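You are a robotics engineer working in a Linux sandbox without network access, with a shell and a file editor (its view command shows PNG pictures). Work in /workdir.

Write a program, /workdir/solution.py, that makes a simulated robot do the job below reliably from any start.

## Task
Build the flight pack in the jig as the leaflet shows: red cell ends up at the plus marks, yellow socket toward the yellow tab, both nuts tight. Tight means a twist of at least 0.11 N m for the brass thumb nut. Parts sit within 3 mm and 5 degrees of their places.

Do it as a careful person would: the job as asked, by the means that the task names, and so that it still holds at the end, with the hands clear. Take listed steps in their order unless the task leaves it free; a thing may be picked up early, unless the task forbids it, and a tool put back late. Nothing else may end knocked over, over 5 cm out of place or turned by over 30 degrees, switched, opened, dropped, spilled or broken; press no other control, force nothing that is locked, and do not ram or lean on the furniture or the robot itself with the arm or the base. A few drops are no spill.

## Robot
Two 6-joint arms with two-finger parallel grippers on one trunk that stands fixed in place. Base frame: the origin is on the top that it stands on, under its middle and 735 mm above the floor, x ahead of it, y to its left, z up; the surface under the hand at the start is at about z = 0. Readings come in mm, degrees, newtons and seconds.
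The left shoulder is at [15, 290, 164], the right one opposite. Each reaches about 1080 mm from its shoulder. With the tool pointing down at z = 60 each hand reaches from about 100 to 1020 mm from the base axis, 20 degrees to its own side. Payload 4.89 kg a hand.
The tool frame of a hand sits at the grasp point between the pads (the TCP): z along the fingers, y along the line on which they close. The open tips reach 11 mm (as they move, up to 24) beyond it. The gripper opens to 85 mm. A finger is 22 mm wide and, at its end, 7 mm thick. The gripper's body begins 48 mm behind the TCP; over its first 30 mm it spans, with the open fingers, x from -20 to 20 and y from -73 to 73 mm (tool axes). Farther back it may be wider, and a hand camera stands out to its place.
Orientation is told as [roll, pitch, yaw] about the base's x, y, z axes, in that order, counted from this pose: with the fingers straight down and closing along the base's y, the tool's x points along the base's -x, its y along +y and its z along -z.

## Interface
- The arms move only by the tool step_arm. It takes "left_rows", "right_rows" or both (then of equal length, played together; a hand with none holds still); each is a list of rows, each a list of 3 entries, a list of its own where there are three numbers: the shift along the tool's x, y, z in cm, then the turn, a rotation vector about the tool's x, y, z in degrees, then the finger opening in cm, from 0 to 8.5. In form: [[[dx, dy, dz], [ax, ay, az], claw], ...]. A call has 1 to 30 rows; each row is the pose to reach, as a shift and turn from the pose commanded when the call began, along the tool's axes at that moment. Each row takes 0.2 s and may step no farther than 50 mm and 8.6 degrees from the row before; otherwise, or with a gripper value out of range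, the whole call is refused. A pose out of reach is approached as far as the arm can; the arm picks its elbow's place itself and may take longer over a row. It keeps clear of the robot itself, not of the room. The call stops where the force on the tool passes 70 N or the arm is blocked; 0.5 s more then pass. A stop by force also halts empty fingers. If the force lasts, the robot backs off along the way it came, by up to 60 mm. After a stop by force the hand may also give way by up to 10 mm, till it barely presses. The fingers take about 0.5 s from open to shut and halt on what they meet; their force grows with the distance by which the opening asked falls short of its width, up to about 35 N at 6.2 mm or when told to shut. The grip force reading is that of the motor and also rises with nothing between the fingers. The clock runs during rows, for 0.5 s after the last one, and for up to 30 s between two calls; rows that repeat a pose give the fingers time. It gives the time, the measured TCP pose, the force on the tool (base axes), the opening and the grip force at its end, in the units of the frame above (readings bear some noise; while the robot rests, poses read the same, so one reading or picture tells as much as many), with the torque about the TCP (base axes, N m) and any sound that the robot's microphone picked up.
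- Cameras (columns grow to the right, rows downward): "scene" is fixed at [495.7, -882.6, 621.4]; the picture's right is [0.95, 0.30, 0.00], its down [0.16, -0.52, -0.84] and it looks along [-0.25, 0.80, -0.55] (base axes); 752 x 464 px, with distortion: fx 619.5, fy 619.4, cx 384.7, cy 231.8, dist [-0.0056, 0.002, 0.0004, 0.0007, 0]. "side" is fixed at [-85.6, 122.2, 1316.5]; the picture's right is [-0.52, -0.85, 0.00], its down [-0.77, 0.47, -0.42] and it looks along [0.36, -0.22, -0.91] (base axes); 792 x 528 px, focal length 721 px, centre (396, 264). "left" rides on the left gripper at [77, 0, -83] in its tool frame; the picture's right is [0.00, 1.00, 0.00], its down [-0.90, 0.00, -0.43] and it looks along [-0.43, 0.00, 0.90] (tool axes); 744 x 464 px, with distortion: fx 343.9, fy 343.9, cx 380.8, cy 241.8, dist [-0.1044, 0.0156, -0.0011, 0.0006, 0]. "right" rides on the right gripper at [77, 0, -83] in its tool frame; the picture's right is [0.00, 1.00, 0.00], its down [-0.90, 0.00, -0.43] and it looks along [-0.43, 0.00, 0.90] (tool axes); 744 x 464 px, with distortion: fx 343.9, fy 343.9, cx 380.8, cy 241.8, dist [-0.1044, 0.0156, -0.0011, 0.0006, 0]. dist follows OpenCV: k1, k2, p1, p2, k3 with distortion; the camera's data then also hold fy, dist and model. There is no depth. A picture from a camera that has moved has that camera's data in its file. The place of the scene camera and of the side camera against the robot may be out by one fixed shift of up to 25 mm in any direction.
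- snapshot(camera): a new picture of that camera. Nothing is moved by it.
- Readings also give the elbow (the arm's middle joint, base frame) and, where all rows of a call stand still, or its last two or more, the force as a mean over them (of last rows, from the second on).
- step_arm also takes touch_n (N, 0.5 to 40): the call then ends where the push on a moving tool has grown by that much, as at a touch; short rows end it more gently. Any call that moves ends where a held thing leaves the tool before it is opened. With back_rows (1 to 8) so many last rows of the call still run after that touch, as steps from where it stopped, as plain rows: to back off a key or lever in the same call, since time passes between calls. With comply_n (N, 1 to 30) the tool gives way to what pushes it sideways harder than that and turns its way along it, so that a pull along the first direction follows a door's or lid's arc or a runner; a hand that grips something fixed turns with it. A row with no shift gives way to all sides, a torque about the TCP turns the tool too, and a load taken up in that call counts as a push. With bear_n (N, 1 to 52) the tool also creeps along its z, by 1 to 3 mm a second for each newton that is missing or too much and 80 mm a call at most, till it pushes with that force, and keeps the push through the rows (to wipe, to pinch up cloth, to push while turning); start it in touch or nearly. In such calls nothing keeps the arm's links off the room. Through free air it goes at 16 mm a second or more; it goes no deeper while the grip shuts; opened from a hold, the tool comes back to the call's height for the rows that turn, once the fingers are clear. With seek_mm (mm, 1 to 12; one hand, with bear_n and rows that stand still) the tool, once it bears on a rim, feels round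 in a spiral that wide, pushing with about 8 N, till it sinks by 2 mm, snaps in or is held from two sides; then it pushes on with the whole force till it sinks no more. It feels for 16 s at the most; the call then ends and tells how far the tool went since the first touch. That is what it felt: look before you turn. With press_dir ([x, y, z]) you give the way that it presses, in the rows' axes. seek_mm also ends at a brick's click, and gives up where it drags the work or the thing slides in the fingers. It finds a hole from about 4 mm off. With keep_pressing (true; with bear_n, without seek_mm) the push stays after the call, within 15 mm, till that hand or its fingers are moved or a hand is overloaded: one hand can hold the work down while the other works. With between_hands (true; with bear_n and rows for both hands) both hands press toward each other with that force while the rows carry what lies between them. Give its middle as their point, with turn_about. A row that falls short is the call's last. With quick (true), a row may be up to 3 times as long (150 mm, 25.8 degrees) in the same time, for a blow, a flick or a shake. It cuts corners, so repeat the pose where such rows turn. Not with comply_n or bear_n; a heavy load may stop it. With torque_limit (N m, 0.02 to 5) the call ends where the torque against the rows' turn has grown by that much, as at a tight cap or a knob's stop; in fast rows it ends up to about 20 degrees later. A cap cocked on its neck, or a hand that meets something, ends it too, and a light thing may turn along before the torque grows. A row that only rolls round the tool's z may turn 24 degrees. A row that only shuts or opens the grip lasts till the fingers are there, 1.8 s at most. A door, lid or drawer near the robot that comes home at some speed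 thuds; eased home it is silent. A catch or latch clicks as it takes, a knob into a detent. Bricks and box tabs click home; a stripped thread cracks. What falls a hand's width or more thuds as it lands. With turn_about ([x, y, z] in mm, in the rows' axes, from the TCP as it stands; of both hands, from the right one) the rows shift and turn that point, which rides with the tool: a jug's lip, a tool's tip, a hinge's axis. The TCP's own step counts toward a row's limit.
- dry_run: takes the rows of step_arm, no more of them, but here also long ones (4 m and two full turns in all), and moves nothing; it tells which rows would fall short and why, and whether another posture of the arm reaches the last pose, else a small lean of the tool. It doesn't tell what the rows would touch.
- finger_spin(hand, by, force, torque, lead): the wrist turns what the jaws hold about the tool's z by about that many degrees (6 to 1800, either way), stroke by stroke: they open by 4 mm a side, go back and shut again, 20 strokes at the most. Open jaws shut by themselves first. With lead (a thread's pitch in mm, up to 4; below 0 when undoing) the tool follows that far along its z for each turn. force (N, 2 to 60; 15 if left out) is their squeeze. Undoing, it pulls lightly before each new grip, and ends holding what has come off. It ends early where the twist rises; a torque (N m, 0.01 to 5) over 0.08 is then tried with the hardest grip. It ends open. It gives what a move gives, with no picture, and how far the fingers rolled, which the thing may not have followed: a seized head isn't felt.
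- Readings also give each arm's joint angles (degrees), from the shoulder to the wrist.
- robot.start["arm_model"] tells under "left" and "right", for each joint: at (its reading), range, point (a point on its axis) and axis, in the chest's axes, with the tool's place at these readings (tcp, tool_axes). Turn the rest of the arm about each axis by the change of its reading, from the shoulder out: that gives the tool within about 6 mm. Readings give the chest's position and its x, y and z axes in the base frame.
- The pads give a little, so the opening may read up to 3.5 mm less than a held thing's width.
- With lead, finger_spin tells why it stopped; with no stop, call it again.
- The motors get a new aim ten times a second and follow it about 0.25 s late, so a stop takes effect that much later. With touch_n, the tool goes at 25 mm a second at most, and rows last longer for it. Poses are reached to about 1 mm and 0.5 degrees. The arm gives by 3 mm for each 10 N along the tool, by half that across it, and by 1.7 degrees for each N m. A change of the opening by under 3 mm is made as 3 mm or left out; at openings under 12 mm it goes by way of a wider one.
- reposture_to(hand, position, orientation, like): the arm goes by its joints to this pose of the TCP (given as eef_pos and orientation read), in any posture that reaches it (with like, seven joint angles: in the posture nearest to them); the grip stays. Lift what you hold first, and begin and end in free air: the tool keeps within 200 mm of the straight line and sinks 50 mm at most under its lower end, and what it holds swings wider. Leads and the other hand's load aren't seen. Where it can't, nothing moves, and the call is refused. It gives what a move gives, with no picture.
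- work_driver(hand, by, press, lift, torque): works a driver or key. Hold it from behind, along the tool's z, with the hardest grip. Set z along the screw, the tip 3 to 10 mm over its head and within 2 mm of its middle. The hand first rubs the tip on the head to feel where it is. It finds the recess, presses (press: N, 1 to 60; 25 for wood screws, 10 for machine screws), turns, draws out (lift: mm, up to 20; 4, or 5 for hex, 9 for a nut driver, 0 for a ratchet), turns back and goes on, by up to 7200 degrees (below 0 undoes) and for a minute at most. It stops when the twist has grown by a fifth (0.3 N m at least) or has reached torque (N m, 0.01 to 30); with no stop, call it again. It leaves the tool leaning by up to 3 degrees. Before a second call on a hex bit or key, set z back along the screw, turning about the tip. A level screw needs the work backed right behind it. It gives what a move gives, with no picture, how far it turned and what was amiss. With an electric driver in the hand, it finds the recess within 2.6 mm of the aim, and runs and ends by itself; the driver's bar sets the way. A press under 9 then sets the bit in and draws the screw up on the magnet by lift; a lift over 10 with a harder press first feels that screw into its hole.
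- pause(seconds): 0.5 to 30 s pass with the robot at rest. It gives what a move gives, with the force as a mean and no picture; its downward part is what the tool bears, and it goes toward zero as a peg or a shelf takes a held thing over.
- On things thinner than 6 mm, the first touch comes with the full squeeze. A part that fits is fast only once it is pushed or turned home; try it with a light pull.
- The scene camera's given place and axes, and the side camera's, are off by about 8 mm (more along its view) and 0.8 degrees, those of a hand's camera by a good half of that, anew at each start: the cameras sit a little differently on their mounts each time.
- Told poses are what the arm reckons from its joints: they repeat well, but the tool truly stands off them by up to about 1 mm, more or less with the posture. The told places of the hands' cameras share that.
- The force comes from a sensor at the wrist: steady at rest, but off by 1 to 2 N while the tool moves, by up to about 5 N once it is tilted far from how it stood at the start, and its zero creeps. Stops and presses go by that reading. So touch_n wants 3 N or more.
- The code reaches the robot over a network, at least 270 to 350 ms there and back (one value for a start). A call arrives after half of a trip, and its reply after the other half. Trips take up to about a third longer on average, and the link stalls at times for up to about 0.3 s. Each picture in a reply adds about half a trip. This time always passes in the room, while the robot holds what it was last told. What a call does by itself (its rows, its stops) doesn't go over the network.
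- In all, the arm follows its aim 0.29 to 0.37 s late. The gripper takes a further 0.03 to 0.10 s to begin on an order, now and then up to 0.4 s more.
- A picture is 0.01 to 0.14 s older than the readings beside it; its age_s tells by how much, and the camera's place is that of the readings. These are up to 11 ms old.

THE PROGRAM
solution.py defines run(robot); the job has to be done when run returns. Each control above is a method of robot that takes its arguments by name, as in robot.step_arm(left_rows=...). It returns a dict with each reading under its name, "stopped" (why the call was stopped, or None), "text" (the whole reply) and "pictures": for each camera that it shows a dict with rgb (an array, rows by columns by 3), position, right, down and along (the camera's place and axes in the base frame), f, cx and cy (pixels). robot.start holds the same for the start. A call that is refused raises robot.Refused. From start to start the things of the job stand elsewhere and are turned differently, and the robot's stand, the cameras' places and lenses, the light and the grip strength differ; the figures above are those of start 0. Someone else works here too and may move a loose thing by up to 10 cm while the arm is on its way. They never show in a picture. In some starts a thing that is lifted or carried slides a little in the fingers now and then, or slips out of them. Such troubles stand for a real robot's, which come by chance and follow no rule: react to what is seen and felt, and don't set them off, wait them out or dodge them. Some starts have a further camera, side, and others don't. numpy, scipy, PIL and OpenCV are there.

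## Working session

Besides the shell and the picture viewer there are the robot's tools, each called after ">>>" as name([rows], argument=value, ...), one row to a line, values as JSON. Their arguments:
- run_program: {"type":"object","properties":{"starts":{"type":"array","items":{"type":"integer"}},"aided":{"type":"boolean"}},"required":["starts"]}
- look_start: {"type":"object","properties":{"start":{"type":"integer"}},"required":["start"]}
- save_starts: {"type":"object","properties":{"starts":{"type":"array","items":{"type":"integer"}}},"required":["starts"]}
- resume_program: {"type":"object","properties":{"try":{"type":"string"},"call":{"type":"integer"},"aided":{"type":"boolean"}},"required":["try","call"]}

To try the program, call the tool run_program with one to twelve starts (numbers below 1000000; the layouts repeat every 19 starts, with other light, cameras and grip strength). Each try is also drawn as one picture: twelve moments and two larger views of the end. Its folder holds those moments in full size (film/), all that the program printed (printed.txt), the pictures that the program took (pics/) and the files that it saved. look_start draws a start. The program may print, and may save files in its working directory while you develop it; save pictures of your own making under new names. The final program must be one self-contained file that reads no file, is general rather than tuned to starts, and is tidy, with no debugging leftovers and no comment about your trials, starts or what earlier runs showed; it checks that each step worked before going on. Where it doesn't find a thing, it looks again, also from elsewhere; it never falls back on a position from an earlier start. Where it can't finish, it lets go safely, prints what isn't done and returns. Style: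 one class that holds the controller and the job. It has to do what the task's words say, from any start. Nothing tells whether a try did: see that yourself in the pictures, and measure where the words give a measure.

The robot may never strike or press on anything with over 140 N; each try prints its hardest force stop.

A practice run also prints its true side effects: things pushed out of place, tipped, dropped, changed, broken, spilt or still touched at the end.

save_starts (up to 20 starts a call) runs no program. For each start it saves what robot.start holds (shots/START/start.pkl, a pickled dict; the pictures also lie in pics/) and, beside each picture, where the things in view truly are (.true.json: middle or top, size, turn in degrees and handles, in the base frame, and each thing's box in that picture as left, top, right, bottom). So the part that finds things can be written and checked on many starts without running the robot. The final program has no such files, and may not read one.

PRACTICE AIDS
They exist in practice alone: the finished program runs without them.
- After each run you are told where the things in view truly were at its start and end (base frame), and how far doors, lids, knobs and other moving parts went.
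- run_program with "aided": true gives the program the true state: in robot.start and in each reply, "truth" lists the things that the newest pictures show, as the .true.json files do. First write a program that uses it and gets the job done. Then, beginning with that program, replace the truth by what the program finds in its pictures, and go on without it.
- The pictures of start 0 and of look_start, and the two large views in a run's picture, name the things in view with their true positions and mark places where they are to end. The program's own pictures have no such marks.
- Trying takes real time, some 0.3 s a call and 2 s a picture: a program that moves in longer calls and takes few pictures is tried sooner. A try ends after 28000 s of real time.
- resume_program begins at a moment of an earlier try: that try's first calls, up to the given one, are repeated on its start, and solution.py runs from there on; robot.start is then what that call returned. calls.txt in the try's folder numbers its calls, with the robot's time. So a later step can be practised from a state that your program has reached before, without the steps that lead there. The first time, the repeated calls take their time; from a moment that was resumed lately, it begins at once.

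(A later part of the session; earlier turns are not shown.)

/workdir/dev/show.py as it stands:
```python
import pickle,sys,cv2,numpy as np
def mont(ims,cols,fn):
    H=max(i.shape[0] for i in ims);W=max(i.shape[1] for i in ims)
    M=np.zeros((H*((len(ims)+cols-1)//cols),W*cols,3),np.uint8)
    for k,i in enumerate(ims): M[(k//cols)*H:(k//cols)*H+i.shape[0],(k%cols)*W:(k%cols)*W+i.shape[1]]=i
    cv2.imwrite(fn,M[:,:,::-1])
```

```bash
cd /workdir && grep -h -B1 "MISHAP" runs/01[5-9]*/log.txt runs/020*/log.txt | cut -c1-260 | grep -v "^--" | head -70; cat dev/t11.py dev/off.py dev/lg.sh dev/dv.py dev/sh.py
```

```text
109 295s off [-0.37 -0.94 29.68 -0.21 -0.13  0.08]
110 298s MISHAP RuntimeError: the red-up cell does not go in ['persist', 'assemble', 'insert']
179 482s off [-0.05 -1.6  24.76  0.1  -0.05  0.03]
180 485s MISHAP RuntimeError: the red-up cell does not go in ['persist', 'assemble', 'insert']
414 1182s check nut #138 0.21 [-1.56  1.5  -1.64 -0.11 -0.12 -0.  ]
414 1182s MISHAP RuntimeError: no nut is in sight ['persist', 'assemble', 'fetch', 'rearrange']
75 157s sight carrier #2 0.23 [ 0.36 -0.32  0.    0.    0.    0.17]
75 157s MISHAP RuntimeError: the carrier is not where it was seen ['persist', 'assemble', 'fetch', 'rearrange', 'pick', 'sight']
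127 243s sight carrier #5 0.19 [ 0.5  -0.82  0.    0.    0.    0.03]
127 243s MISHAP RuntimeError: the carrier is not where it was seen ['persist', 'assemble', 'fetch', 'rearrange', 'pick', 'sight']
148 297s check carrier #6 0.35 [ 0.46 -0.22 -0.96  0.01  0.11  0.09]
148 297s MISHAP RuntimeError: no carrier is in sight ['persist', 'assemble', 'fetch', 'rearrange']
169 356s check carrier #7 0.35 [ 0.46 -0.17 -0.46  0.    0.04  0.06]
169 356s MISHAP RuntimeError: no carrier is in sight ['persist', 'assemble', 'fetch', 'rearrange']
190 420s check carrier #8 0.36 [ 0.08 -0.25 -0.83 -0.    0.03  0.05]
190 420s MISHAP RuntimeError: no carrier is in sight ['persist', 'assemble', 'fetch', 'rearrange']
211 474s check carrier #9 0.32 [ 0.42 -0.12 -0.61  0.01  0.07 -0.01]
211 474s MISHAP RuntimeError: no carrier is in sight ['persist', 'assemble', 'fetch', 'rearrange']
79 173s closed 49.1 28.5 [-0.1, 0.3, 0.2]
81 177s MISHAP RuntimeError: the left hand did not get to its place ['persist', 'assemble', 'fetch', 'rearrange', 'put_down', 'travel', 'rise', 'shift', 'glide']
82 178s MISHAP RuntimeError: the left hand did not get to its place ['persist', 'free_hands', 'put_down', 'travel', 'rise', 'shift', 'glide']
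83 179s MISHAP RuntimeError: the left hand did not get to its place ['persist', 'free_hands', 'put_down', 'travel', 'rise', 'shift', 'glide']
85 182s MISHAP RuntimeError: the left hand did not get to its place ['persist', 'free_hands', 'put_down', 'travel', 'glide']
86 183s MISHAP RuntimeError: the left hand did not get to its place ['persist', 'free_hands', 'put_down', 'travel', 'glide']
87 185s MISHAP RuntimeError: the left hand did not get to its place ['persist', 'free_hands', 'put_down', 'travel', 'glide']
75 206s reply left heard: thud | stopped in row 6 (left hand): the held thing left the tool; the commanded pose is now the measured one [386.9 314.5 206.3] 0.0
75 206s MISHAP RuntimeError: the left hand was stopped: stopped in row 6 (left hand): the held thing left the tool; the commanded pose is now the measured one ['persist', 'assemble', 'insert', 'travel', 'glide']
147 377s reply left heard: thud | stopped in row 21 (left hand): the held thing left the tool; the commanded pose is now the measured one [397.8 312.3 202.9] 0.0
147 377s MISHAP RuntimeError: the left hand was stopped: stopped in row 21 (left hand): the held thing left the tool; the commanded pose is now the measured one ['persist', 'assemble', 'fetch', 'rearrange', 'put_down', 'travel', 'glide']
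269 750s sight nut #80 0.02 [ 1.75 -1.9   0.    0.   -0.   -0.  ]
269 750s MISHAP RuntimeError: the nut is not where it was seen ['persist', 'assemble', 'fetch', 'pick', 'sight']
114 267s off [ 0.34 -0.68 16.36  0.27 -0.07  0.01]
115 271s MISHAP RuntimeError: the carrier does not go in ['persist', 'assemble', 'insert']
116 277s MISHAP RuntimeError: the left hand did not get to its place ['persist', 'free_hands', 'put_down', 'travel', 'glide']
117 278s MISHAP RuntimeError: the left hand did not get to its place ['persist', 'free_hands', 'put_down', 'travel', 'glide']
118 279s MISHAP RuntimeError: the left hand did not get to its place ['persist', 'free_hands', 'put_down', 'travel', 'glide']
119 281s MISHAP RuntimeError: the left hand did not get to its place ['persist', 'free_hands', 'put_down', 'travel', 'glide']
121 283s MISHAP RuntimeError: the left hand did not get to its place ['persist', 'free_hands', 'put_down', 'travel', 'glide']
145 344s reply left stopped in row 2 (left hand): the held thing left the tool; the commanded pose is now the measured one [304.2 102.  100.7] 0.0
145 344s MISHAP RuntimeError: the left hand was stopped: stopped in row 2 (left hand): the held thing left the tool; the commanded pose is now the measured one ['persist', 'assemble', 'fetch', 'pick', 'shift', 'glide']
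294 637s sight nut #81 0.09 [-0.98 -0.66 -0.    0.   -0.   -0.  ]
294 637s MISHAP RuntimeError: the nut is not where it was seen ['persist', 'assemble', 'fetch', 'pick', 'sight']
252 562s sight nut #72 0.0 [0. 0. 0. 0. 0. 0.]
252 562s MISHAP RuntimeError: the nut is not where it was seen ['persist', 'assemble', 'fetch', 'pick', 'sight']
259 553s sight cover #74 0.5 [-0.16  0.25 -0.   -0.    0.   -0.08]
259 553s MISHAP RuntimeError: the cover is not where it was seen ['persist', 'assemble', 'fetch', 'pick', 'sight']
284 614s sight cover #76 0.5 [-0.18  0.37 -0.   -0.    0.   -0.01]
284 614s MISHAP RuntimeError: the cover is not where it was seen ['persist', 'assemble', 'fetch', 'pick', 'sight']
97 257s reply left stopped in row 2 (left hand): the held thing left the tool; the commanded pose is now the measured one [225.1 270.7 100. ] 0.0
97 257s MISHAP RuntimeError: the left hand was stopped: stopped in row 2 (left hand): the held thing left the tool; the commanded pose is now the measured one ['persist', 'assemble', 'fetch', 'pick', 'shift', 'glide']
293 684s reply right heard: thud | stopped in row 14 (right hand): the held thing left the tool; the commanded pose is now the measured one [360.3 -96.8 155.5] 0.0
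293 684s MISHAP RuntimeError: the right hand was stopped: stopped in row 14 (right hand): the held thing left the tool; the commanded pose is now the measured one ['persist', 'assemble', 'insert', 'travel', 'glide']
146 353s feel left 1.7 stopped in row 29 (left hand): the force on the tool changed by as muc [0.2, -0.1, 0.9] [0.01, 0.07, -0.01] [ 0.31 -0.31 -0.    0.14 -0.    0.2 ]
149 358s MISHAP RuntimeError: no hand has room to take the red-up cell ['persist', 'assemble', 'fetch', 'rearrange']
166 394s discovered 1 leaflet(607,-24,-4) stand(356,164,85) cover(477,-305,-91) board(495,-151,-46) plus(379,241,93,lying) plus(344,245,61,lying) minus(220,61,0) minus(220,160,0) minus(480,101,0) nut(247,-15,0) nut(316,-76,-0)
166 394s MISHAP RuntimeError: no hand has room to take the red-up cell ['persist', 'assemble', 'fetch', 'rearrange']
184 462s discovered 2 leaflet(608,-25,-4) stand(356,163,85) cover(477,-305,-91) board(495,-151,-46) plus(344,244,60,lying) plus(379,241,134,lying) minus(220,61,-0) minus(220,160,0) minus(481,101,-0) nut(316,-76,0) nut(248,-15,0)
184 462s MISHAP RuntimeError: no hand has room to take the red-up cell ['persist', 'assemble', 'fetch', 'rearrange']
202 529s discovered 3 leaflet(606,-24,-4) stand(355,164,85) cover(477,-305,-91) board(494,-151,-46) plus(379,241,-102,lying) plus(343,244,116,lying) minus(221,61,0) minus(480,100,0) minus(220,160,0) nut(247,-15,0) nut(316,-76,-0)
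202 529s MISHAP RuntimeError: no hand has room to take the red-up cell ['persist', 'assemble', 'fetch', 'rearrange']
220 596s discovered 4 leaflet(609,-18,-4) stand(356,163,85) cover(477,-305,-91) board(495,-152,-46) plus(379,241,-9,lying) plus(343,244,122,lying) minus(481,101,-0) minus(221,61,-0) minus(220,160,0) nut(248,-15,-0) nut(316,-76,0)
220 596s MISHAP RuntimeError: no hand has room to take the red-up cell ['persist', 'assemble', 'fetch', 'rearrange']
238 662s discovered 5 leaflet(607,-24,-4) stand(355,163,85) cover(477,-305,-91) board(494,-152,-46) plus(379,241,96,lying) plus(343,245,59,lying) minus(220,160,-0) minus(220,61,0) minus(480,101,0) nut(247,-15,0) nut(316,-76,-0)
238 662s MISHAP RuntimeError: no hand has room to take the red-up cell ['persist', 'assemble', 'fetch', 'rearrange']
55 158s reply right heard: thud | stopped in row 7 (right hand): the held thing left the tool; the commanded pose is now the measured one [329.9   0.1 160.2] 0.0
55 158s MISHAP RuntimeError: the right hand was stopped: stopped in row 7 (right hand): the held thing left the tool; the commanded pose is now the measured one ['persist', 'assemble', 'insert', 'travel', 'glide']
114 354s check carrier #3 0.3 [-2.03  0.48  0.44 -0.02 -0.14  0.05]
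114 354s MISHAP RuntimeError: no carrier is in sight ['persist', 'assemble', 'fetch', 'rearrange']
172 544s check carrier #4 0.35 [-1.67  0.09  2.42  0.01 -0.12 -0.  ]
172 544s MISHAP RuntimeError: no carrier is in sight ['persist', 'assemble', 'fetch', 'rearrange']
exec(open('dev/dv.py').read())
for run,i,kind,look,spot in (('020_13',1,'carrier','carrier',(330,0)),('020_14',3,'nut','nut',(241,-14)),('020_14',4,'nut','nut',(281,-99)),('017_5',1,'plus','lying',(387,314)),('019_9',2,'board','board',(360,-97)),('019_8',1,'cover','cover',(517,-474))):
    b,V,T=load_disc(run,i)
    b.things=[t for t in b.things if t.fitted or not (t.kind==kind and (kind!='plus' or not stands(t)))]
    t0=time.process_time()
    W=[without(v,[t for t in b.things if t.kind in CELLS+('board',)]) for v in V] if kind in CELLS else V
    plan=plan_views(W,b.table,[(s-150,s+150) for s in spot])
    F=rummage(plan,look,50 if kind in CELLS else 15,b.points(b.things))
    print(run,kind,len(F),round(time.process_time()-t0,1),{(tuple(x['centre']),x['yaw'],x['tilt']) for t in T if t for x in t if NAME[kind] in x['name'] and norm(np.array(x['centre'][:2])-spot)<60})
    for p in F[:5]:
        rest=frame(-35,0,10.5,pitch=90) if kind in CELLS else frame()
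        q=p@rest; c0=carry(q,MID[kind])
        for sc in (1,.5,.25):
            q,sh=fit(V,kind,q,np.array((8,8,10,12,12,10))*sc,b.things,frame(*carry(q,middle(kind))))
        print('   ',c0.round(),round(yaw_of(p)),round(tilt_of(p@rest)),'->',carry(q,MID[kind]).round(1),round(yaw_of(q)),round(tilt_of(q)),round(sh,2))
import sys,pickle,time,glob;sys.path.insert(0,'dev')
exec(''.join(open(f).read() for f in sorted(glob.glob('src/?.py'))))
from show import mont
np.set_printoptions(precision=2,suppress=True,linewidth=160)
LOG=[]
PackBuilder.note=lambda s,*a: LOG.append(" ".join(str(round(float(x),2) if isinstance(x,float) else x) for x in a if not isinstance(x,list) or a[0]=="score"))
def mk(h,tool,opening,lens,im,mount):
    v=SimpleNamespace(hand=h,tool=tool,opening=opening,lens=lens,image=im.astype(np.float32)); set_mount(v,mount); return v
def builder(fn):
    d=pickle.load(open(fn,'rb')); b=PackBuilder(SimpleNamespace(start=pickle.load(open('shots/0/start.pkl','rb'))))
    b.mount=d['mount']; b.table=d['table']; b.jig=thing('jig',d['jig'],True); b.things.append(b.jig)
    return b,[mk(*v,b.mount[v[0]]) for v in d["views"]],d['truth']
def overlay(v,items,zoom=1,size=None,others=()):
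    uv=np.concatenate([project(v,carry(p,outline(v,k,p,others)[0])) for k,p in items]); im=(255*(v.image/255)**.75).astype(np.uint8)
    if size is None or not len(uv): M=np.array([[1.,0,0],[0,1,0]]); size=size or im.shape[1::-1]; zoom=1
    else:
        c=(uv.min(0)+uv.max(0))/2; zoom=zoom or min(5,.8*min(np.array(size)/(np.ptp(uv,axis=0)+1))); M=np.array([[zoom,0,size[0]/2-zoom*c[0]],[0,zoom,size[1]/2-zoom*c[1]]])
    im=cv2.warpAffine(im,M,size,flags=cv2.INTER_CUBIC)
    for u in uv: cv2.circle(im,tuple(np.round(M@[*u,1]).astype(int)),1 if zoom>1.5 else 0,(255,0,255),-1)
    return im
NAME={'carrier':'carrier','board':'board','cover':'cover','plus':'lithium','minus':'lithium','nut':'nut','leaflet':'leaflet','stand':'stand'}
MID={'carrier':(5.5,0,49),'board':(0,0,8),'cover':(0,0,38),'plus':(0,0,35),'minus':(0,0,35),'nut':(0,0,9),'leaflet':(96,0,133),'stand':(0,0,12)}
def compare(things,truth):
    o=[]
    for t in things:
        if t.kind not in NAME: continue
        c=carry(t.pose,MID[t.kind]); T=[x for x in truth if NAME[t.kind] in x['name']]
        if not T: o.append(t.kind+'?'); continue
        x=min(T,key=lambda x:norm(x['centre']-c)); e=norm(x['centre']-c); dy=(yaw_of(t.pose)-x['yaw']-(90 if t.kind=='leaflet' else 0)+180)%360-180
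        if t.kind=='stand': dy=(dy+90)%180-90
        o.append(f"{t.kind[:4]}:{e:.0f}"+(f"/{dy:.0f}" if t.kind not in('plus','minus','nut') else '')+('!POL' if t.kind in CELLS and (x['tilt']==180)!=(t.kind=='minus') else ''))
    return ' '.join(o)
# usage: lg.sh 015_1 [pattern to keep]
grep -vE " (score|identify|red) " runs/$(echo $1|sed s/_/_start/)/log.txt | sed 's/the force on the tool changed by as much as was asked.*tool got/TOUCH/; s/stopped in row \([0-9]*\) ([a-z]* hand)/row \1/' | grep -E "${2:-.}" | cut -c1-${3:-200}
exec(open('dev/off.py').read())
def load_disc(run,i):
    d=pickle.load(open(f'runs/{run.replace("_","_start")}/disc.pkl','rb'))[i]
    b=PackBuilder(SimpleNamespace(start=pickle.load(open('shots/0/start.pkl','rb'))))
    b.mount=d['mount']; b.table=d['table']; b.things=[thing(*t) for t in d['things']]; b.jig=[t for t in b.things if t.kind=='jig'][0]
    V=[mk(h,t,o,l,cv2.imdecode(p,1),b.mount[h]) for h,t,o,l,p in d['views']]
    return b,V,d['truth']
if __name__=='__main__' and sys.argv[0].endswith('dv.py'):
    b,V,T=load_disc(sys.argv[1],int(sys.argv[2]))
    ims=[cv2.resize(overlay(v,[(t.kind,t.pose) for t in b.things if t.kind!='trunk']),None,fx=.8,fy=.8,interpolation=cv2.INTER_AREA) for v in V[-9:]]
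    mont(ims,3,'v/a.png')
exec(open('dev/off.py').read())
def shots(run):
    S=pickle.load(open(glob.glob(f'runs/{run}/shots.pkl')[0],'rb'))
    for s in S:
        h,tool,op,lens,png=s['view']; s['v']=mk(h,tool,op,lens,cv2.imdecode(png,1),s['mount']); s['T']=[thing(*t) for t in s['things']]
    return S
def true_of(s):
    c=carry(s['pose'],MID.get(s['kind'],(0,0,0))); T=[x for x in s.get('truth') or [] if NAME.get(s['kind'],'?') in x['name']]
    if not T: return c,None
    x=min(T,key=lambda x:norm(x['centre']-c)); return c,(x['centre'],x['yaw'],x['tilt'])
if __name__=='__main__' and len(sys.argv)>2 and sys.argv[0].endswith('sh.py'):
    S=shots(sys.argv[1].replace('_','_start')); ims=[]
    for i in sys.argv[2:]:
        whole=i.endswith('w'); i=int(i.strip('w')); s=S[i]
        im=overlay(s['v'],[(s['kind'],s['pose'])],0,None if whole else (440,400)); cv2.putText(im,f"{i} {s['tag']} {s['share']:.2f}",(5,16),0,.55,(0,255,255),2); ims.append(im); print(i,s['tag'],s['kind'],*true_of(s))
    mont(ims,min(2 if whole else 4,len(ims)),'v/a.png')
```

```bash
cd /workdir && cat v/layouts.txt | cut -c1-330; grep -h "plan .* lean -\?\(45\|60\|70\)" runs/01[5-9]*/log.txt runs/020*/log.txt | cut -c1-200; nproc; free -g
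```

```text
== 0 [550.9, 107.4, 287.9] [0.0, 0.0, -0.1] [581.5, -498.3, 313.6] [0.0, 0.0, -0.1] [0.1, -0.0, 164.0] [ 495.7 -882.6  621.4] [ -85.6  122.2 1316.5]
    black cell carrier     [288.0, -265.0, 49.0] [121.0, 55.0, 98.0] 127.0 0
    green contact board    [149.0, -167.0, 8.0] [100.0, 46.0, 16.0] 29.0 0
    orange pack cover      [431.0, -348.0, 38.0] [110.0, 55.0, 75.0] -137.0 0
    green lithium cell     [151.0, 109.0, 35.0] [21.0, 21.0, 70.0] 49.0 0
    green lithium cell     [290.0, 135.0, 40.0] [21.0, 21.0, 70.0] -40.0 180
    green lithium cell     [344.0, 160.0, 40.0] [21.0, 21.0, 70.0] 89.0 0
    green lithium cell     [290.0, 83.0, 40.0] [21.0, 21.0, 70.0] 60.0 180
    green lithium cell     [419.0, 198.0, 35.0] [21.0, 21.0, 70.0] -68.0 0
    green lithium cell     [350.0, 83.0, 40.0] [21.0, 21.0, 70.0] 160.0 180
    brass thumb nut        [91.0, -58.0, 9.0] [18.0, 18.0, 18.0] -19.0 0
    brass thumb nut        [204.0, -83.0, 9.0] [18.0, 18.0, 18.0] 125.0 0
    leaflet                [623.0, -3.0, 133.0] [420.0, 193.0, 265.0] -82.0 0
    blue cell stand        [320.0, 135.0, 12.0] [150.0, 100.0, 23.0] -90.0 0
== 1 [545.6, 130.4, 250.3] [0.0, 0.0, 0.0] [520.1, -419.5, 339.2] [-0.1, 0.0, 0.0] [0.0, -0.1, 164.1] [ 389.2 -836.   622.9] [-105.   -83.9 1399.7]
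    black cell carrier     [137.0, -144.0, 49.0] [121.0, 55.0, 98.0] -170.0 0
    green contact board    [455.0, -191.0, 8.0] [100.0, 46.0, 16.0] 135.0 0
    orange pack cover      [390.0, -352.0, 38.0] [110.0, 55.0, 75.0] 61.0 0
    green lithium cell     [348.0, 289.0, 35.0] [21.0, 21.0, 70.0] 43.0 0
    green lithium cell     [255.0, 123.0, 40.0] [21.0, 21.0, 70.0] -42.0 180
    green lithium cell     [470.0, 106.0, 35.0] [21.0, 21.0, 70.0] -76.0 0
    green lithium cell     [253.0, 71.0, 40.0] [21.0, 21.0, 70.0] 58.0 180
    green lithium cell     [324.0, 231.0, 10.0] [21.0, 21.0, 70.0] 177.0 90
    green lithium cell     [313.0, 69.0, 40.0] [21.0, 21.0, 70.0] 158.0 180
    brass thumb nut        [261.0, -88.0, 9.0] [18.0, 18.0, 18.0] -151.0 0
    brass thumb nut        [189.0, -36.0, 9.0] [18.0, 18.0, 18.0] -123.0 0
    leaflet                [639.0, -102.0, 133.0] [420.0, 193.0, 265.0] -94.0 0
    blue cell stand        [285.0, 122.0, 12.0] [150.0, 100.0, 23.0] -92.0 0
== 2 [564.8, 376.0, 335.9] [-0.1, 0.0, -0.1] [577.6, -196.5, 314.1] [0.0, 0.0, -0.1] [0.1, 0.1, 164.0] [  28.7  -49.2 1016.4] [ 546.6 -227.2 1348.3]
    black cell carrier     [253.0, -118.0, 49.0] [121.0, 55.0, 98.0] 7.0 0
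    green contact board    [227.0, -223.0, 8.0] [100.0, 46.0, 16.0] 70.0 0
    orange pack cover      [548.0, -292.0, 38.0] [110.0, 55.0, 75.0] 173.0 0
    green lithium cell     [221.0, 408.0, 35.0] [21.0, 21.0, 70.0] 132.0 0
    green lithium cell     [217.0, 292.0, 40.0] [21.0, 21.0, 70.0] -50.0 180
    green lithium cell     [276.0, 281.0, 40.0] [21.0, 21.0, 70.0] 0.0 0
    green lithium cell     [207.0, 241.0, 40.0] [21.0, 21.0, 70.0] 50.0 180
    green lithium cell     [473.0, 413.0, 35.0] [21.0, 21.0, 70.0] -58.0 0
    green lithium cell     [267.0, 230.0, 40.0] [21.0, 21.0, 70.0] 150.0 180
    brass thumb nut        [276.0, 36.0, 9.0] [18.0, 18.0, 18.0] 171.0 0
    brass thumb nut        [320.0, -49.0, 9.0] [18.0, 18.0, 18.0] 70.0 0
    leaflet                [609.0, 157.0, 133.0] [420.0, 193.0, 265.0] -87.0 0
== 3 [639.5, 102.5, 250.0] [0.0, 0.0, 0.0] [621.5, -429.8, 329.9] [0.0, 0.0, 0.0] [0.1, 0.1, 164.0] [ 258.  -834.2  708.9] [ 96.2 -55.  998.6]
    black cell carrier     [227.0, -222.0, 49.0] [121.0, 55.0, 98.0] -61.0 0
    green contact board    [426.0, -455.0, 8.0] [100.0, 46.0, 16.0] -142.0 0
    orange pack cover      [358.0, -276.0, 38.0] [110.0, 55.0, 75.0] 22.0 0
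    green lithium cell     [174.0, 155.0, 35.0] [21.0, 21.0, 70.0] 172.0 0
    green lithium cell     [304.0, 101.0, 40.0] [21.0, 21.0, 70.0] -62.0 180
    green lithium cell     [360.0, 79.0, 40.0] [21.0, 21.0, 70.0] -12.0 0
    green lithium cell     [285.0, 53.0, 40.0] [21.0, 21.0, 70.0] 38.0 180
    green lithium cell     [544.0, 119.0, 35.0] [21.0, 21.0, 70.0] 135.0 0
    green lithium cell     [340.0, 31.0, 40.0] [21.0, 21.0, 70.0] 138.0 180
    brass thumb nut        [214.0, -25.0, 9.0] [18.0, 18.0, 18.0] 3.0 0
    brass thumb nut        [164.0, 15.0, 9.0] [18.0, 18.0, 18.0] -101.0 0
    leaflet                [628.0, -153.0, 133.0] [420.0, 193.0, 265.0] -92.0 0
    blue cell stand        [332.0, 90.0, 12.0] [150.0, 100.0, 23.0] -112.0 0
== 4 [575.0, 308.0, 317.8] [0.0, 0.0, 0.0] [587.2, -321.5, 270.4] [0.0, 0.0, -0.2] [-0.0, -0.1, 164.0] [ 239.6 -796.1  615. ] [  37.6   27.5 1082.1]
    black cell carrier     [108.0, -136.0, 49.0] [121.0, 55.0, 98.0] -88.0 0
    green contact board    [292.0, -225.0, 8.0] [100.0, 46.0, 16.0] 132.0 0
    orange pack cover      [469.0, -186.0, 38.0] [110.0, 55.0, 75.0] 135.0 0
    green lithium cell     [426.0, 334.0, 35.0] [21.0, 21.0, 70.0] 106.0 0
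    green lithium cell     [270.0, 183.0, 40.0] [21.0, 21.0, 70.0] -25.0 180
    green lithium cell     [524.0, 139.0, 35.0] [21.0, 21.0, 70.0] -49.0 0
    green lithium cell     [284.0, 133.0, 40.0] [21.0, 21.0, 70.0] 75.0 180
    green lithium cell     [403.0, 239.0, 35.0] [21.0, 21.0, 70.0] -155.0 0
    green lithium cell     [342.0, 148.0, 40.0] [21.0, 21.0, 70.0] 175.0 180
    brass thumb nut        [215.0, 38.0, 9.0] [18.0, 18.0, 18.0] 98.0 0
    brass thumb nut        [247.0, -107.0, 9.0] [18.0, 18.0, 18.0] -56.0 0
    leaflet                [675.0, -12.0, 133.0] [420.0, 193.0, 265.0] -88.0 0
    blue cell stand        [299.0, 191.0, 12.0] [150.0, 100.0, 23.0] -75.0 0
== 5 [494.7, 371.4, 310.6] [0.0, 0.0, 0.0] [558.4, -51.4, 247.3] [0.0, 0.0, -0.1] [0.2, 0.2, 164.1] [ 261.3 -658.8  667.1] [ 136.2   93.7 1087.8]
    black cell carrier     [123.0, -185.0, 49.0] [121.0, 55.0, 98.0] -167.0 0
    green contact board    [433.0, -153.0, 8.0] [100.0, 46.0, 16.0] -17.0 0
    orange pack cover      [282.0, -183.0, 38.0] [110.0, 55.0, 75.0] -89.0 0
    green lithium cell     [254.0, 445.0, 35.0] [21.0, 21.0, 70.0] -128.0 0
    green lithium cell     [233.0, 299.0, 40.0] [21.0, 21.0, 70.0] -38.0 180
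    green lithium cell     [478.0, 361.0, 35.0] [21.0, 21.0, 70.0] 130.0 0
    green lithium cell     [235.0, 247.0, 40.0] [21.0, 21.0, 70.0] 62.0 180
    green lithium cell     [360.0, 359.0, 35.0] [21.0, 21.0, 70.0] -48.0 0
    green lithium cell     [295.0, 249.0, 40.0] [21.0, 21.0, 70.0] 162.0 180
    brass thumb nut        [195.0, 107.0, 9.0] [18.0, 18.0, 18.0] -155.0 0
    brass thumb nut        [315.0, 61.0, 9.0] [18.0, 18.0, 18.0] -136.0 0
    leaflet                [650.0, 4.0, 133.0] [420.0, 193.0, 265.0] -79.0 0
    blue cell stand        [263.0, 300.0, 12.0] [150.0, 100.0, 23.0] -88.0 0
== 6 [652.5, 336.2, 268.6] [0.0, 0.0, -0.1] [610.6, -301.7, 271.4] [0.0, 0.0, -0.1] [-0.1, -0.2, 163.8] [-216.   297.8  936.5] [-151.4 -129.4 1395.6]
    black cell carrier     [105.0, -144.0, 49.0] [121.0, 55.0, 98.0] 103.0 0
    green contact board    [271.0, -176.0, 8.0] [100.0, 46.0, 16.0] 15.0 0
    orange pack cover      [376.0, -217.0, 38.0] [110.0, 55.0, 75.0] 91.0 0
    green lithium cell     [178.0, 165.0, 35.0] [21.0, 21.0, 70.0] 165.0 0
    green lithium cell     [306.0, 160.0, 40.0] [21.0, 21.0, 70.0] -39.0 180
    green lithium cell     [502.0, 142.0, 35.0] [21.0, 21.0, 70.0] 54.0 0
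    green lithium cell     [308.0, 108.0, 40.0] [21.0, 21.0, 70.0] 61.0 180
    green lithium cell     [542.0, 239.0, 35.0] [21.0, 21.0, 70.0] -27.0 0
    green lithium cell     [368.0, 109.0, 40.0] [21.0, 21.0, 70.0] 161.0 180
    brass thumb nut        [261.0, 57.0, 9.0] [18.0, 18.0, 18.0] 155.0 0
    brass thumb nut        [302.0, 6.0, 9.0] [18.0, 18.0, 18.0] -111.0 0
    leaflet                [660.0, -158.0, 133.0] [420.0, 193.0, 265.0] -75.0 0
    blue cell stand        [336.0, 161.0, 12.0] [150.0, 100.0, 23.0] -89.0 0
== 7 [508.5, 468.8, 261.9] [0.0, -0.1, 0.0] [559.1, -45.3, 263.7] [0.0, 0.0, -0.1] [-0.0, -0.1, 163.9] [ 167.4 -460.3  862.5] [ 113.6  176.6 1039.4]
    black cell carrier     [202.0, 81.0, 49.0] [121.0, 55.0, 98.0] 126.0 0
    green contact board    [371.0, -157.0, 8.0] [100.0, 46.0, 16.0] 155.0 0
    orange pack cover      [570.0, -241.0, 38.0] [110.0, 55.0, 75.0] -62.0 0
    green lithium cell     [278.0, 325.0, 40.0] [21.0, 21.0, 70.0] -126.0 0
    green lithium cell     [247.0, 282.0, 40.0] [21.0, 21.0, 70.0] -76.0 180
    green lithium cell     [434.0, 179.0, 35.0] [21.0, 21.0, 70.0] 72.0 0
    green lithium cell     [217.0, 240.0, 40.0] [21.0, 21.0, 70.0] 24.0 180
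    green lithium cell     [493.0, 299.0, 35.0] [21.0, 21.0, 70.0] -59.0 0
    green lithium cell     [265.0, 205.0, 40.0] [21.0, 21.0, 70.0] 124.0 180
    brass thumb nut        [386.0, 180.0, 9.0] [18.0, 18.0, 18.0] 17.0 0
    brass thumb nut        [313.0, 144.0, 9.0] [18.0, 18.0, 18.0] 53.0 0
    leaflet                [694.0, 132.0, 133.0] [420.0, 193.0, 265.0] -85.0 0
    blue cell stand        [271.0, 265.0, 12.0] [150.0, 100.0, 23.0] -126.0 0
== 8 [560.6, 34.1, 311.2] [0.0, -0.1, 0.0] [563.3, -523.8, 256.5] [0.0, 0.1, 0.1] [-0.0, 0.3, 163.9] [ 213.8 -897.2  644.2] [ 163.9 -164.5 1042.2]
    black cell carrier     [225.0, -266.0, 49.0] [121.0, 55.0, 98.0] -98.0 0
    green contact board    [439.0, -321.0, 8.0] [100.0, 46.0, 16.0] -115.0 0
    orange pack cover      [518.0, -476.0, 38.0] [110.0, 55.0, 75.0] 61.0 0
    green lithium cell     [443.0, 192.0, 35.0] [21.0, 21.0, 70.0] 155.0 0
    green lithium cell     [340.0, 85.0, 40.0] [21.0, 21.0, 70.0] -40.0 180
    green lithium cell     [506.0, -44.0, 35.0] [21.0, 21.0, 70.0] 26.0 0
    green lithium cell     [340.0, 33.0, 40.0] [21.0, 21.0, 70.0] 60.0 180
    green lithium cell     [481.0, 16.0, 35.0] [21.0, 21.0, 70.0] -167.0 0
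    green lithium cell     [400.0, 33.0, 40.0] [21.0, 21.0, 70.0] 160.0 180
    brass thumb nut        [262.0, -136.0, 9.0] [18.0, 18.0, 18.0] 91.0 0
    brass thumb nut        [286.0, -97.0, 9.0] [18.0, 18.0, 18.0] -91.0 0
    leaflet                [718.0, -89.0, 133.0] [420.0, 193.0, 265.0] -90.0 0
    blue cell stand        [370.0, 85.0, 12.0] [150.0, 100.0, 23.0] -90.0 0
== 9 [496.9, 259.5, 348.3] [0.0, 0.1, 0.0] [539.6, -153.3, 272.9] [0.0, 0.0, -0.1] [-0.1, 0.0, 164.1] [-71.6  -9.6 986.4] [ 188.2 -429.5 1315.1]
    black cell carrier     [211.0, -86.0, 49.0] [121.0, 55.0, 98.0] 125.0 0
    green contact board    [382.0, -198.0, 8.0] [100.0, 46.0, 16.0] 139.0 0
    orange pack cover      [434.0, -356.0, 38.0] [110.0, 55.0, 75.0] -33.0 0
    green lithium cell     [223.0, 271.0, 40.0] [21.0, 21.0, 70.0] 111.0 0
    green lithium cell     [164.0, 226.0, 40.0] [21.0, 21.0, 70.0] -77.0 180
    green lithium cell     [302.0, 221.0, 35.0] [21.0, 21.0, 70.0] -76.0 0
    green lithium cell     [133.0, 184.0, 40.0] [21.0, 21.0, 70.0] 23.0 180
    green lithium cell     [282.0, 345.0, 35.0] [21.0, 21.0, 70.0] -5.0 0
    green lithium cell     [181.0, 148.0, 40.0] [21.0, 21.0, 70.0] 123.0 180
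    brass thumb nut        [146.0, 11.0, 9.0] [18.0, 18.0, 18.0] 113.0 0
    brass thumb nut        [216.0, 67.0, 9.0] [18.0, 18.0, 18.0] -166.0 0
    leaflet                [639.0, 6.0, 133.0] [420.0, 193.0, 265.0] -89.0 0
== 10 [643.5, 161.9, 257.4] [0.0, 0.0, 0.0] [559.2, -309.3, 266.5] [0.0, 0.0, 0.0] [0.1, -0.1, 164.0] [ 135.3  -63.6 1007.8] [467.7 414.  845.4]
    black cell carrier     [207.0, -179.0, 49.0] [121.0, 55.0, 98.0] 23.0 0
    green contact board    [301.0, -341.0, 8.0] [100.0, 46.0, 16.0] -66.0 0
    orange pack cover      [473.0, -82.0, 38.0] [110.0, 55.0, 75.0] 85.0 0
    green lithium cell     [277.0, 156.0, 35.0] [21.0, 21.0, 70.0] -91.0 0
    green lithium cell     [329.0, 69.0, 40.0] [21.0, 21.0, 70.0] -36.0 180
    green lithium cell     [476.0, 118.0, 35.0] [21.0, 21.0, 70.0] -28.0 0
    green lithium cell     [333.0, 17.0, 40.0] [21.0, 21.0, 70.0] 64.0 180
    green lithium cell     [383.0, 234.0, 35.0] [21.0, 21.0, 70.0] -84.0 0
    green lithium cell     [392.0, 22.0, 40.0] [21.0, 21.0, 70.0] 164.0 180
    brass thumb nut        [315.0, -59.0, 9.0] [18.0, 18.0, 18.0] 86.0 0
    brass thumb nut        [218.0, -68.0, 9.0] [18.0, 18.0, 18.0] 74.0 0
    leaflet                [638.0, -223.0, 133.0] [420.0, 193.0, 265.0] -90.0 0
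    blue cell stand        [358.0, 71.0, 12.0] [150.0, 100.0, 23.0] -86.0 0
== 11 [526.3, 194.2, 309.6] [0.0, 0.0, -0.1] [319.1, -221.6, 261.2] [0.0, 0.0, 0.0] [0.1, 0.0, 164.1] [ 128.6 -739.7  635.9] [ 158.9  -12.3 1034.9]
    black cell carrier     [158.0, -301.0, 49.0] [121.0, 55.0, 98.0] 157.0 0
    green contact board    [494.0, -152.0, 8.0] [100.0, 46.0, 16.0] -46.0 0
    orange pack cover      [478.0, -306.0, 38.0] [110.0, 55.0, 75.0] -91.0 0
    green lithium cell     [344.0, 279.0, 10.0] [21.0, 21.0, 70.0] -2.0 90
    green lithium cell     [325.0, 166.0, 40.0] [21.0, 21.0, 70.0] -45.0 180
    green lithium cell     [487.0, 176.0, 35.0] [21.0, 21.0, 70.0] 63.0 0
    green lithium cell     [321.0, 114.0, 40.0] [21.0, 21.0, 70.0] 55.0 180
    green lithium cell     [380.0, 276.0, 10.0] [21.0, 21.0, 70.0] -1.0 90
    green lithium cell     [381.0, 109.0, 40.0] [21.0, 21.0, 70.0] 155.0 180
    brass thumb nut        [316.0, -76.0, 9.0] [18.0, 18.0, 18.0] -80.0 0
    brass thumb nut        [247.0, -15.0, 9.0] [18.0, 18.0, 18.0] -167.0 0
    blue cell stand        [355.0, 164.0, 12.0] [150.0, 100.0, 23.0] -95.0 0
    leaflet                [701.0, -30.0, 133.0] [420.0, 193.0, 265.0] -94.0 0
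== 12 [623.8, 236.4, 298.5] [0.0, 0.0, -0.1] [518.6, -214.1, 261.5] [0.0, 0.0, 0.0] [0.3, -0.2, 164.2] [ -31.6 -714.8  629.6] [-16.1  56.1 984. ]
    black cell carrier     [209.0, -148.0, 49.0] [121.0, 55.0, 98.0] 139.0 0
    green contact board    [391.0, -220.0, 8.0] [100.0, 46.0, 16.0] -32.0 0
    orange pack cover      [454.0, -376.0, 38.0] [110.0, 55.0, 75.0] 104.0 0
    green lithium cell     [438.0, 231.0, 10.0] [21.0, 21.0, 70.0] -104.0 90
    green lithium cell     [238.0, 211.0, 40.0] [21.0, 21.0, 70.0] -48.0 180
    green lithium cell     [362.0, 267.0, 10.0] [21.0, 21.0, 70.0] 96.0 90
    green lithium cell     [231.0, 159.0, 40.0] [21.0, 21.0, 70.0] 52.0 180
    green lithium cell     [469.0, 322.0, 35.0] [21.0, 21.0, 70.0] 158.0 0
    green lithium cell     [290.0, 151.0, 40.0] [21.0, 21.0, 70.0] 152.0 180
    brass thumb nut        [232.0, 4.0, 9.0] [18.0, 18.0, 18.0] 16.0 0
    brass thumb nut        [271.0, -11.0, 9.0] [18.0, 18.0, 18.0] -116.0 0
    leaflet                [615.0, -4.0, 133.0] [420.0, 193.0, 265.0] -102.0 0
== 13 [481.0, 289.1, 318.0] [0.0, 0.0, 0.0] [526.7, -192.8, 293.5] [0.0, 0.0, 0.0] [-0.0, -0.2, 164.0] [ 218.9 -654.8  687. ] [122.7 -45.4 977. ]
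    black cell carrier     [428.0, -64.0, 49.0] [121.0, 55.0, 98.0] -113.0 0
    green contact board    [304.0, -280.0, 8.0] [100.0, 46.0, 16.0] 67.0 0
    orange pack cover      [452.0, -232.0, 38.0] [110.0, 55.0, 75.0] 173.0 0
    green lithium cell     [224.0, 181.0, 35.0] [21.0, 21.0, 70.0] -84.0 0
    green lithium cell     [296.0, 231.0, 40.0] [21.0, 21.0, 70.0] -42.0 180
    green lithium cell     [457.0, 134.0, 35.0] [21.0, 21.0, 70.0] -117.0 0
    green lithium cell     [294.0, 179.0, 40.0] [21.0, 21.0, 70.0] 58.0 180
    green lithium cell     [242.0, 231.0, 35.0] [21.0, 21.0, 70.0] 30.0 0
    green lithium cell     [354.0, 177.0, 40.0] [21.0, 21.0, 70.0] 158.0 180
    brass thumb nut        [165.0, 81.0, 9.0] [18.0, 18.0, 18.0] -146.0 0
    brass thumb nut        [213.0, -103.0, 9.0] [18.0, 18.0, 18.0] 111.0 0
    leaflet                [609.0, 119.0, 133.0] [420.0, 193.0, 265.0] -91.0 0
    blue cell stand        [326.0, 230.0, 12.0] [150.0, 100.0, 23.0] -92.0 0
== 14 [552.3, 377.0, 264.8] [0.0, 0.0, 0.0] [548.8, -116.2, 267.6] [0.1, 0.0, 0.0] [0.0, -0.0, 164.2] [  43.  -574.7  600.5] [ 52.2 107.5 943. ]
    black cell carrier     [334.0, -136.0, 49.0] [121.0, 55.0, 98.0] 102.0 0
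    green contact board    [477.0, 47.0, 8.0] [100.0, 46.0, 16.0] 114.0 0
    orange pack cover      [526.0, -237.0, 38.0] [110.0, 55.0, 75.0] -137.0 0
    green lithium cell     [233.0, 174.0, 35.0] [21.0, 21.0, 70.0] -164.0 0
    green lithium cell     [355.0, 266.0, 40.0] [21.0, 21.0, 70.0] -33.0 180
    green lithium cell     [541.0, 217.0, 35.0] [21.0, 21.0, 70.0] 82.0 0
    green lithium cell     [362.0, 214.0, 40.0] [21.0, 21.0, 70.0] 67.0 180
    green lithium cell     [486.0, 397.0, 35.0] [21.0, 21.0, 70.0] -166.0 0
    green lithium cell     [422.0, 222.0, 40.0] [21.0, 21.0, 70.0] 167.0 180
    brass thumb nut        [242.0, -13.0, 9.0] [18.0, 18.0, 18.0] 70.0 0
    brass thumb nut        [276.0, 70.0, 9.0] [18.0, 18.0, 18.0] 86.0 0
    leaflet                [700.0, 85.0, 133.0] [420.0, 193.0, 265.0] -87.0 0
    blue cell stand        [385.0, 270.0, 12.0] [150.0, 100.0, 23.0] -83.0 0
== 15 [534.5, 337.0, 255.9] [0.0, 0.0, 0.1] [543.6, -140.2, 333.8] [0.0, 0.0, -0.1] [-0.0, -0.1, 164.0] [ 184.2 -656.4  578.2] [ 38.5  -7.5 988.6]
    black cell carrier     [152.0, -18.0, 49.0] [121.0, 55.0, 98.0] -13.0 0
    green contact board    [162.0, -230.0, 8.0] [100.0, 46.0, 16.0] -48.0 0
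    orange pack cover      [430.0, -122.0, 38.0] [110.0, 55.0, 75.0] -152.0 0
    green lithium cell     [296.0, 425.0, 35.0] [21.0, 21.0, 70.0] -156.0 0
    green lithium cell     [289.0, 213.0, 40.0] [21.0, 21.0, 70.0] -26.0 180
    green lithium cell     [453.0, 216.0, 35.0] [21.0, 21.0, 70.0] -117.0 0
    green lithium cell     [301.0, 162.0, 40.0] [21.0, 21.0, 70.0] 74.0 180
    green lithium cell     [307.0, 366.0, 35.0] [21.0, 21.0, 70.0] -68.0 0
    green lithium cell     [360.0, 177.0, 40.0] [21.0, 21.0, 70.0] 174.0 180
    brass thumb nut        [173.0, 50.0, 9.0] [18.0, 18.0, 18.0] 78.0 0
    brass thumb nut        [211.0, 72.0, 9.0] [18.0, 18.0, 18.0] 30.0 0
    leaflet                [681.0, 80.0, 133.0] [420.0, 193.0, 265.0] -83.0 0
    blue cell stand        [318.0, 220.0, 12.0] [150.0, 100.0, 23.0] -76.0 0
== 16 [564.8, 360.1, 286.6] [-0.1, 0.0, 0.0] [536.4, -164.3, 324.3] [0.1, -0.1, -0.1] [0.0, -0.1, 164.0] [ 194.9 -953.4  778.6] [ 134.4   69.6 1013.3]
    black cell carrier     [258.0, -175.0, 49.0] [121.0, 55.0, 98.0] -127.0 0
    green contact board    [442.0, -36.0, 8.0] [100.0, 46.0, 16.0] 174.0 0
    orange pack cover      [448.0, -185.0, 38.0] [110.0, 55.0, 75.0] 135.0 0
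    green lithium cell     [244.0, 380.0, 35.0] [21.0, 21.0, 70.0] -14.0 0
    green lithium cell     [195.0, 198.0, 40.0] [21.0, 21.0, 70.0] -11.0 180
    green lithium cell     [304.0, 352.0, 35.0] [21.0, 21.0, 70.0] 41.0 0
    green lithium cell     [220.0, 153.0, 40.0] [21.0, 21.0, 70.0] 89.0 180
    green lithium cell     [223.0, 273.0, 40.0] [21.0, 21.0, 70.0] 139.0 0
    green lithium cell     [273.0, 182.0, 40.0] [21.0, 21.0, 70.0] -171.0 180
    brass thumb nut        [230.0, 47.0, 9.0] [18.0, 18.0, 18.0] -17.0 0
    brass thumb nut        [151.0, -77.0, 9.0] [18.0, 18.0, 18.0] 37.0 0
    leaflet                [633.0, -8.0, 133.0] [420.0, 193.0, 265.0] -89.0 0
== 17 [553.7, 90.2, 293.4] [0.0, 0.0, 0.0] [529.8, -290.8, 253.7] [0.0, 0.0, 0.0] [-0.2, 0.1, 164.1] [  622.6 -1017.8   756.1] [  68.3 -150.8  951.5]
    black cell carrier     [256.0, -215.0, 49.0] [121.0, 55.0, 98.0] -25.0 0
    green contact board    [472.0, -341.0, 8.0] [100.0, 46.0, 16.0] 122.0 0
    orange pack cover      [486.0, -173.0, 38.0] [110.0, 55.0, 75.0] -81.0 0
    green lithium cell     [173.0, 208.0, 11.0] [21.0, 21.0, 70.0] 34.0 90
    green lithium cell     [240.0, 105.0, 40.0] [21.0, 21.0, 70.0] -19.0 180
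    green lithium cell     [296.0, 126.0, 40.0] [21.0, 21.0, 70.0] 31.0 0
    green lithium cell     [258.0, 56.0, 40.0] [21.0, 21.0, 70.0] 81.0 180
    green lithium cell     [412.0, 37.0, 35.0] [21.0, 21.0, 70.0] 109.0 0
    green lithium cell     [314.0, 77.0, 40.0] [21.0, 21.0, 70.0] -179.0 180
    brass thumb nut        [189.0, -100.0, 9.0] [18.0, 18.0, 18.0] 111.0 0
    brass thumb nut        [359.0, -207.0, 9.0] [18.0, 18.0, 18.0] 171.0 0
    leaflet                [659.0, -18.0, 133.0] [420.0, 193.0, 265.0] -84.0 0
    blue cell stand        [268.0, 115.0, 12.0] [150.0, 100.0, 23.0] -69.0 0
== 18 [666.0, 394.8, 311.9] [0.0, 0.0, 0.0] [530.5, -183.9, 269.8] [0.0, 0.0, 0.0] [-0.0, -0.3, 164.0] [ 180.5 -690.9  662. ] [  47.  -315.2 1330.5]
    black cell carrier     [525.0, -285.0, 49.0] [121.0, 55.0, 98.0] 3.0 0
    green contact board    [264.0, -109.0, 8.0] [100.0, 46.0, 16.0] 128.0 0
    orange pack cover      [499.0, 16.0, 38.0] [110.0, 55.0, 75.0] -3.0 0
    green lithium cell     [261.0, 289.0, 35.0] [21.0, 21.0, 70.0] -106.0 0
    green lithium cell     [333.0, 245.0, 40.0] [21.0, 21.0, 70.0] -44.0 180
    green lithium cell     [534.0, 247.0, 35.0] [21.0, 21.0, 70.0] 121.0 0
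    green lithium cell     [329.0, 193.0, 40.0] [21.0, 21.0, 70.0] 56.0 180
    green lithium cell     [364.0, 364.0, 35.0] [21.0, 21.0, 70.0] 130.0 0
    green lithium cell     [389.0, 188.0, 40.0] [21.0, 21.0, 70.0] 156.0 180
    brass thumb nut        [187.0, 138.0, 9.0] [18.0, 18.0, 18.0] -94.0 0
    brass thumb nut        [291.0, -12.0, 9.0] [18.0, 18.0, 18.0] 2.0 0
    leaflet                [715.0, 49.0, 133.0] [420.0, 193.0, 265.0] -90.0 0
242 642s plan plus left [322.18 195.89  10.5 ] lean -45 open 37.0 cost 87.98 1 to [360. 260.   0.]
71 147s plan carrier left [ 162.24 -302.94    0.  ] lean 45 open 65.0 cost 98.93 15 to [ 200. -280.    0.]
137 348s plan plus left [376.71 346.38  10.5 ] lean -45 open 37.0 cost 87.98 1 to [400. 280.   0.]
166 432s plan plus left [373.27 281.78  10.5 ] lean -60 open 37.0 cost 101.75 1 to [400. 280.   0.]
90 230s plan plus left [404.5  239.22  10.5 ] lean -60 open 37.0 cost 96.65 1 to [440. 200.   0.]
132 312s plan plus left [327.02 263.81  10.5 ] lean -60 open 37.0 cost 100.74 3 to [400. 260.   0.]
2
               total        used        free      shared  buff/cache   available
Mem:               3           0           3           0           0           3
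Swap:              0           0           0
```

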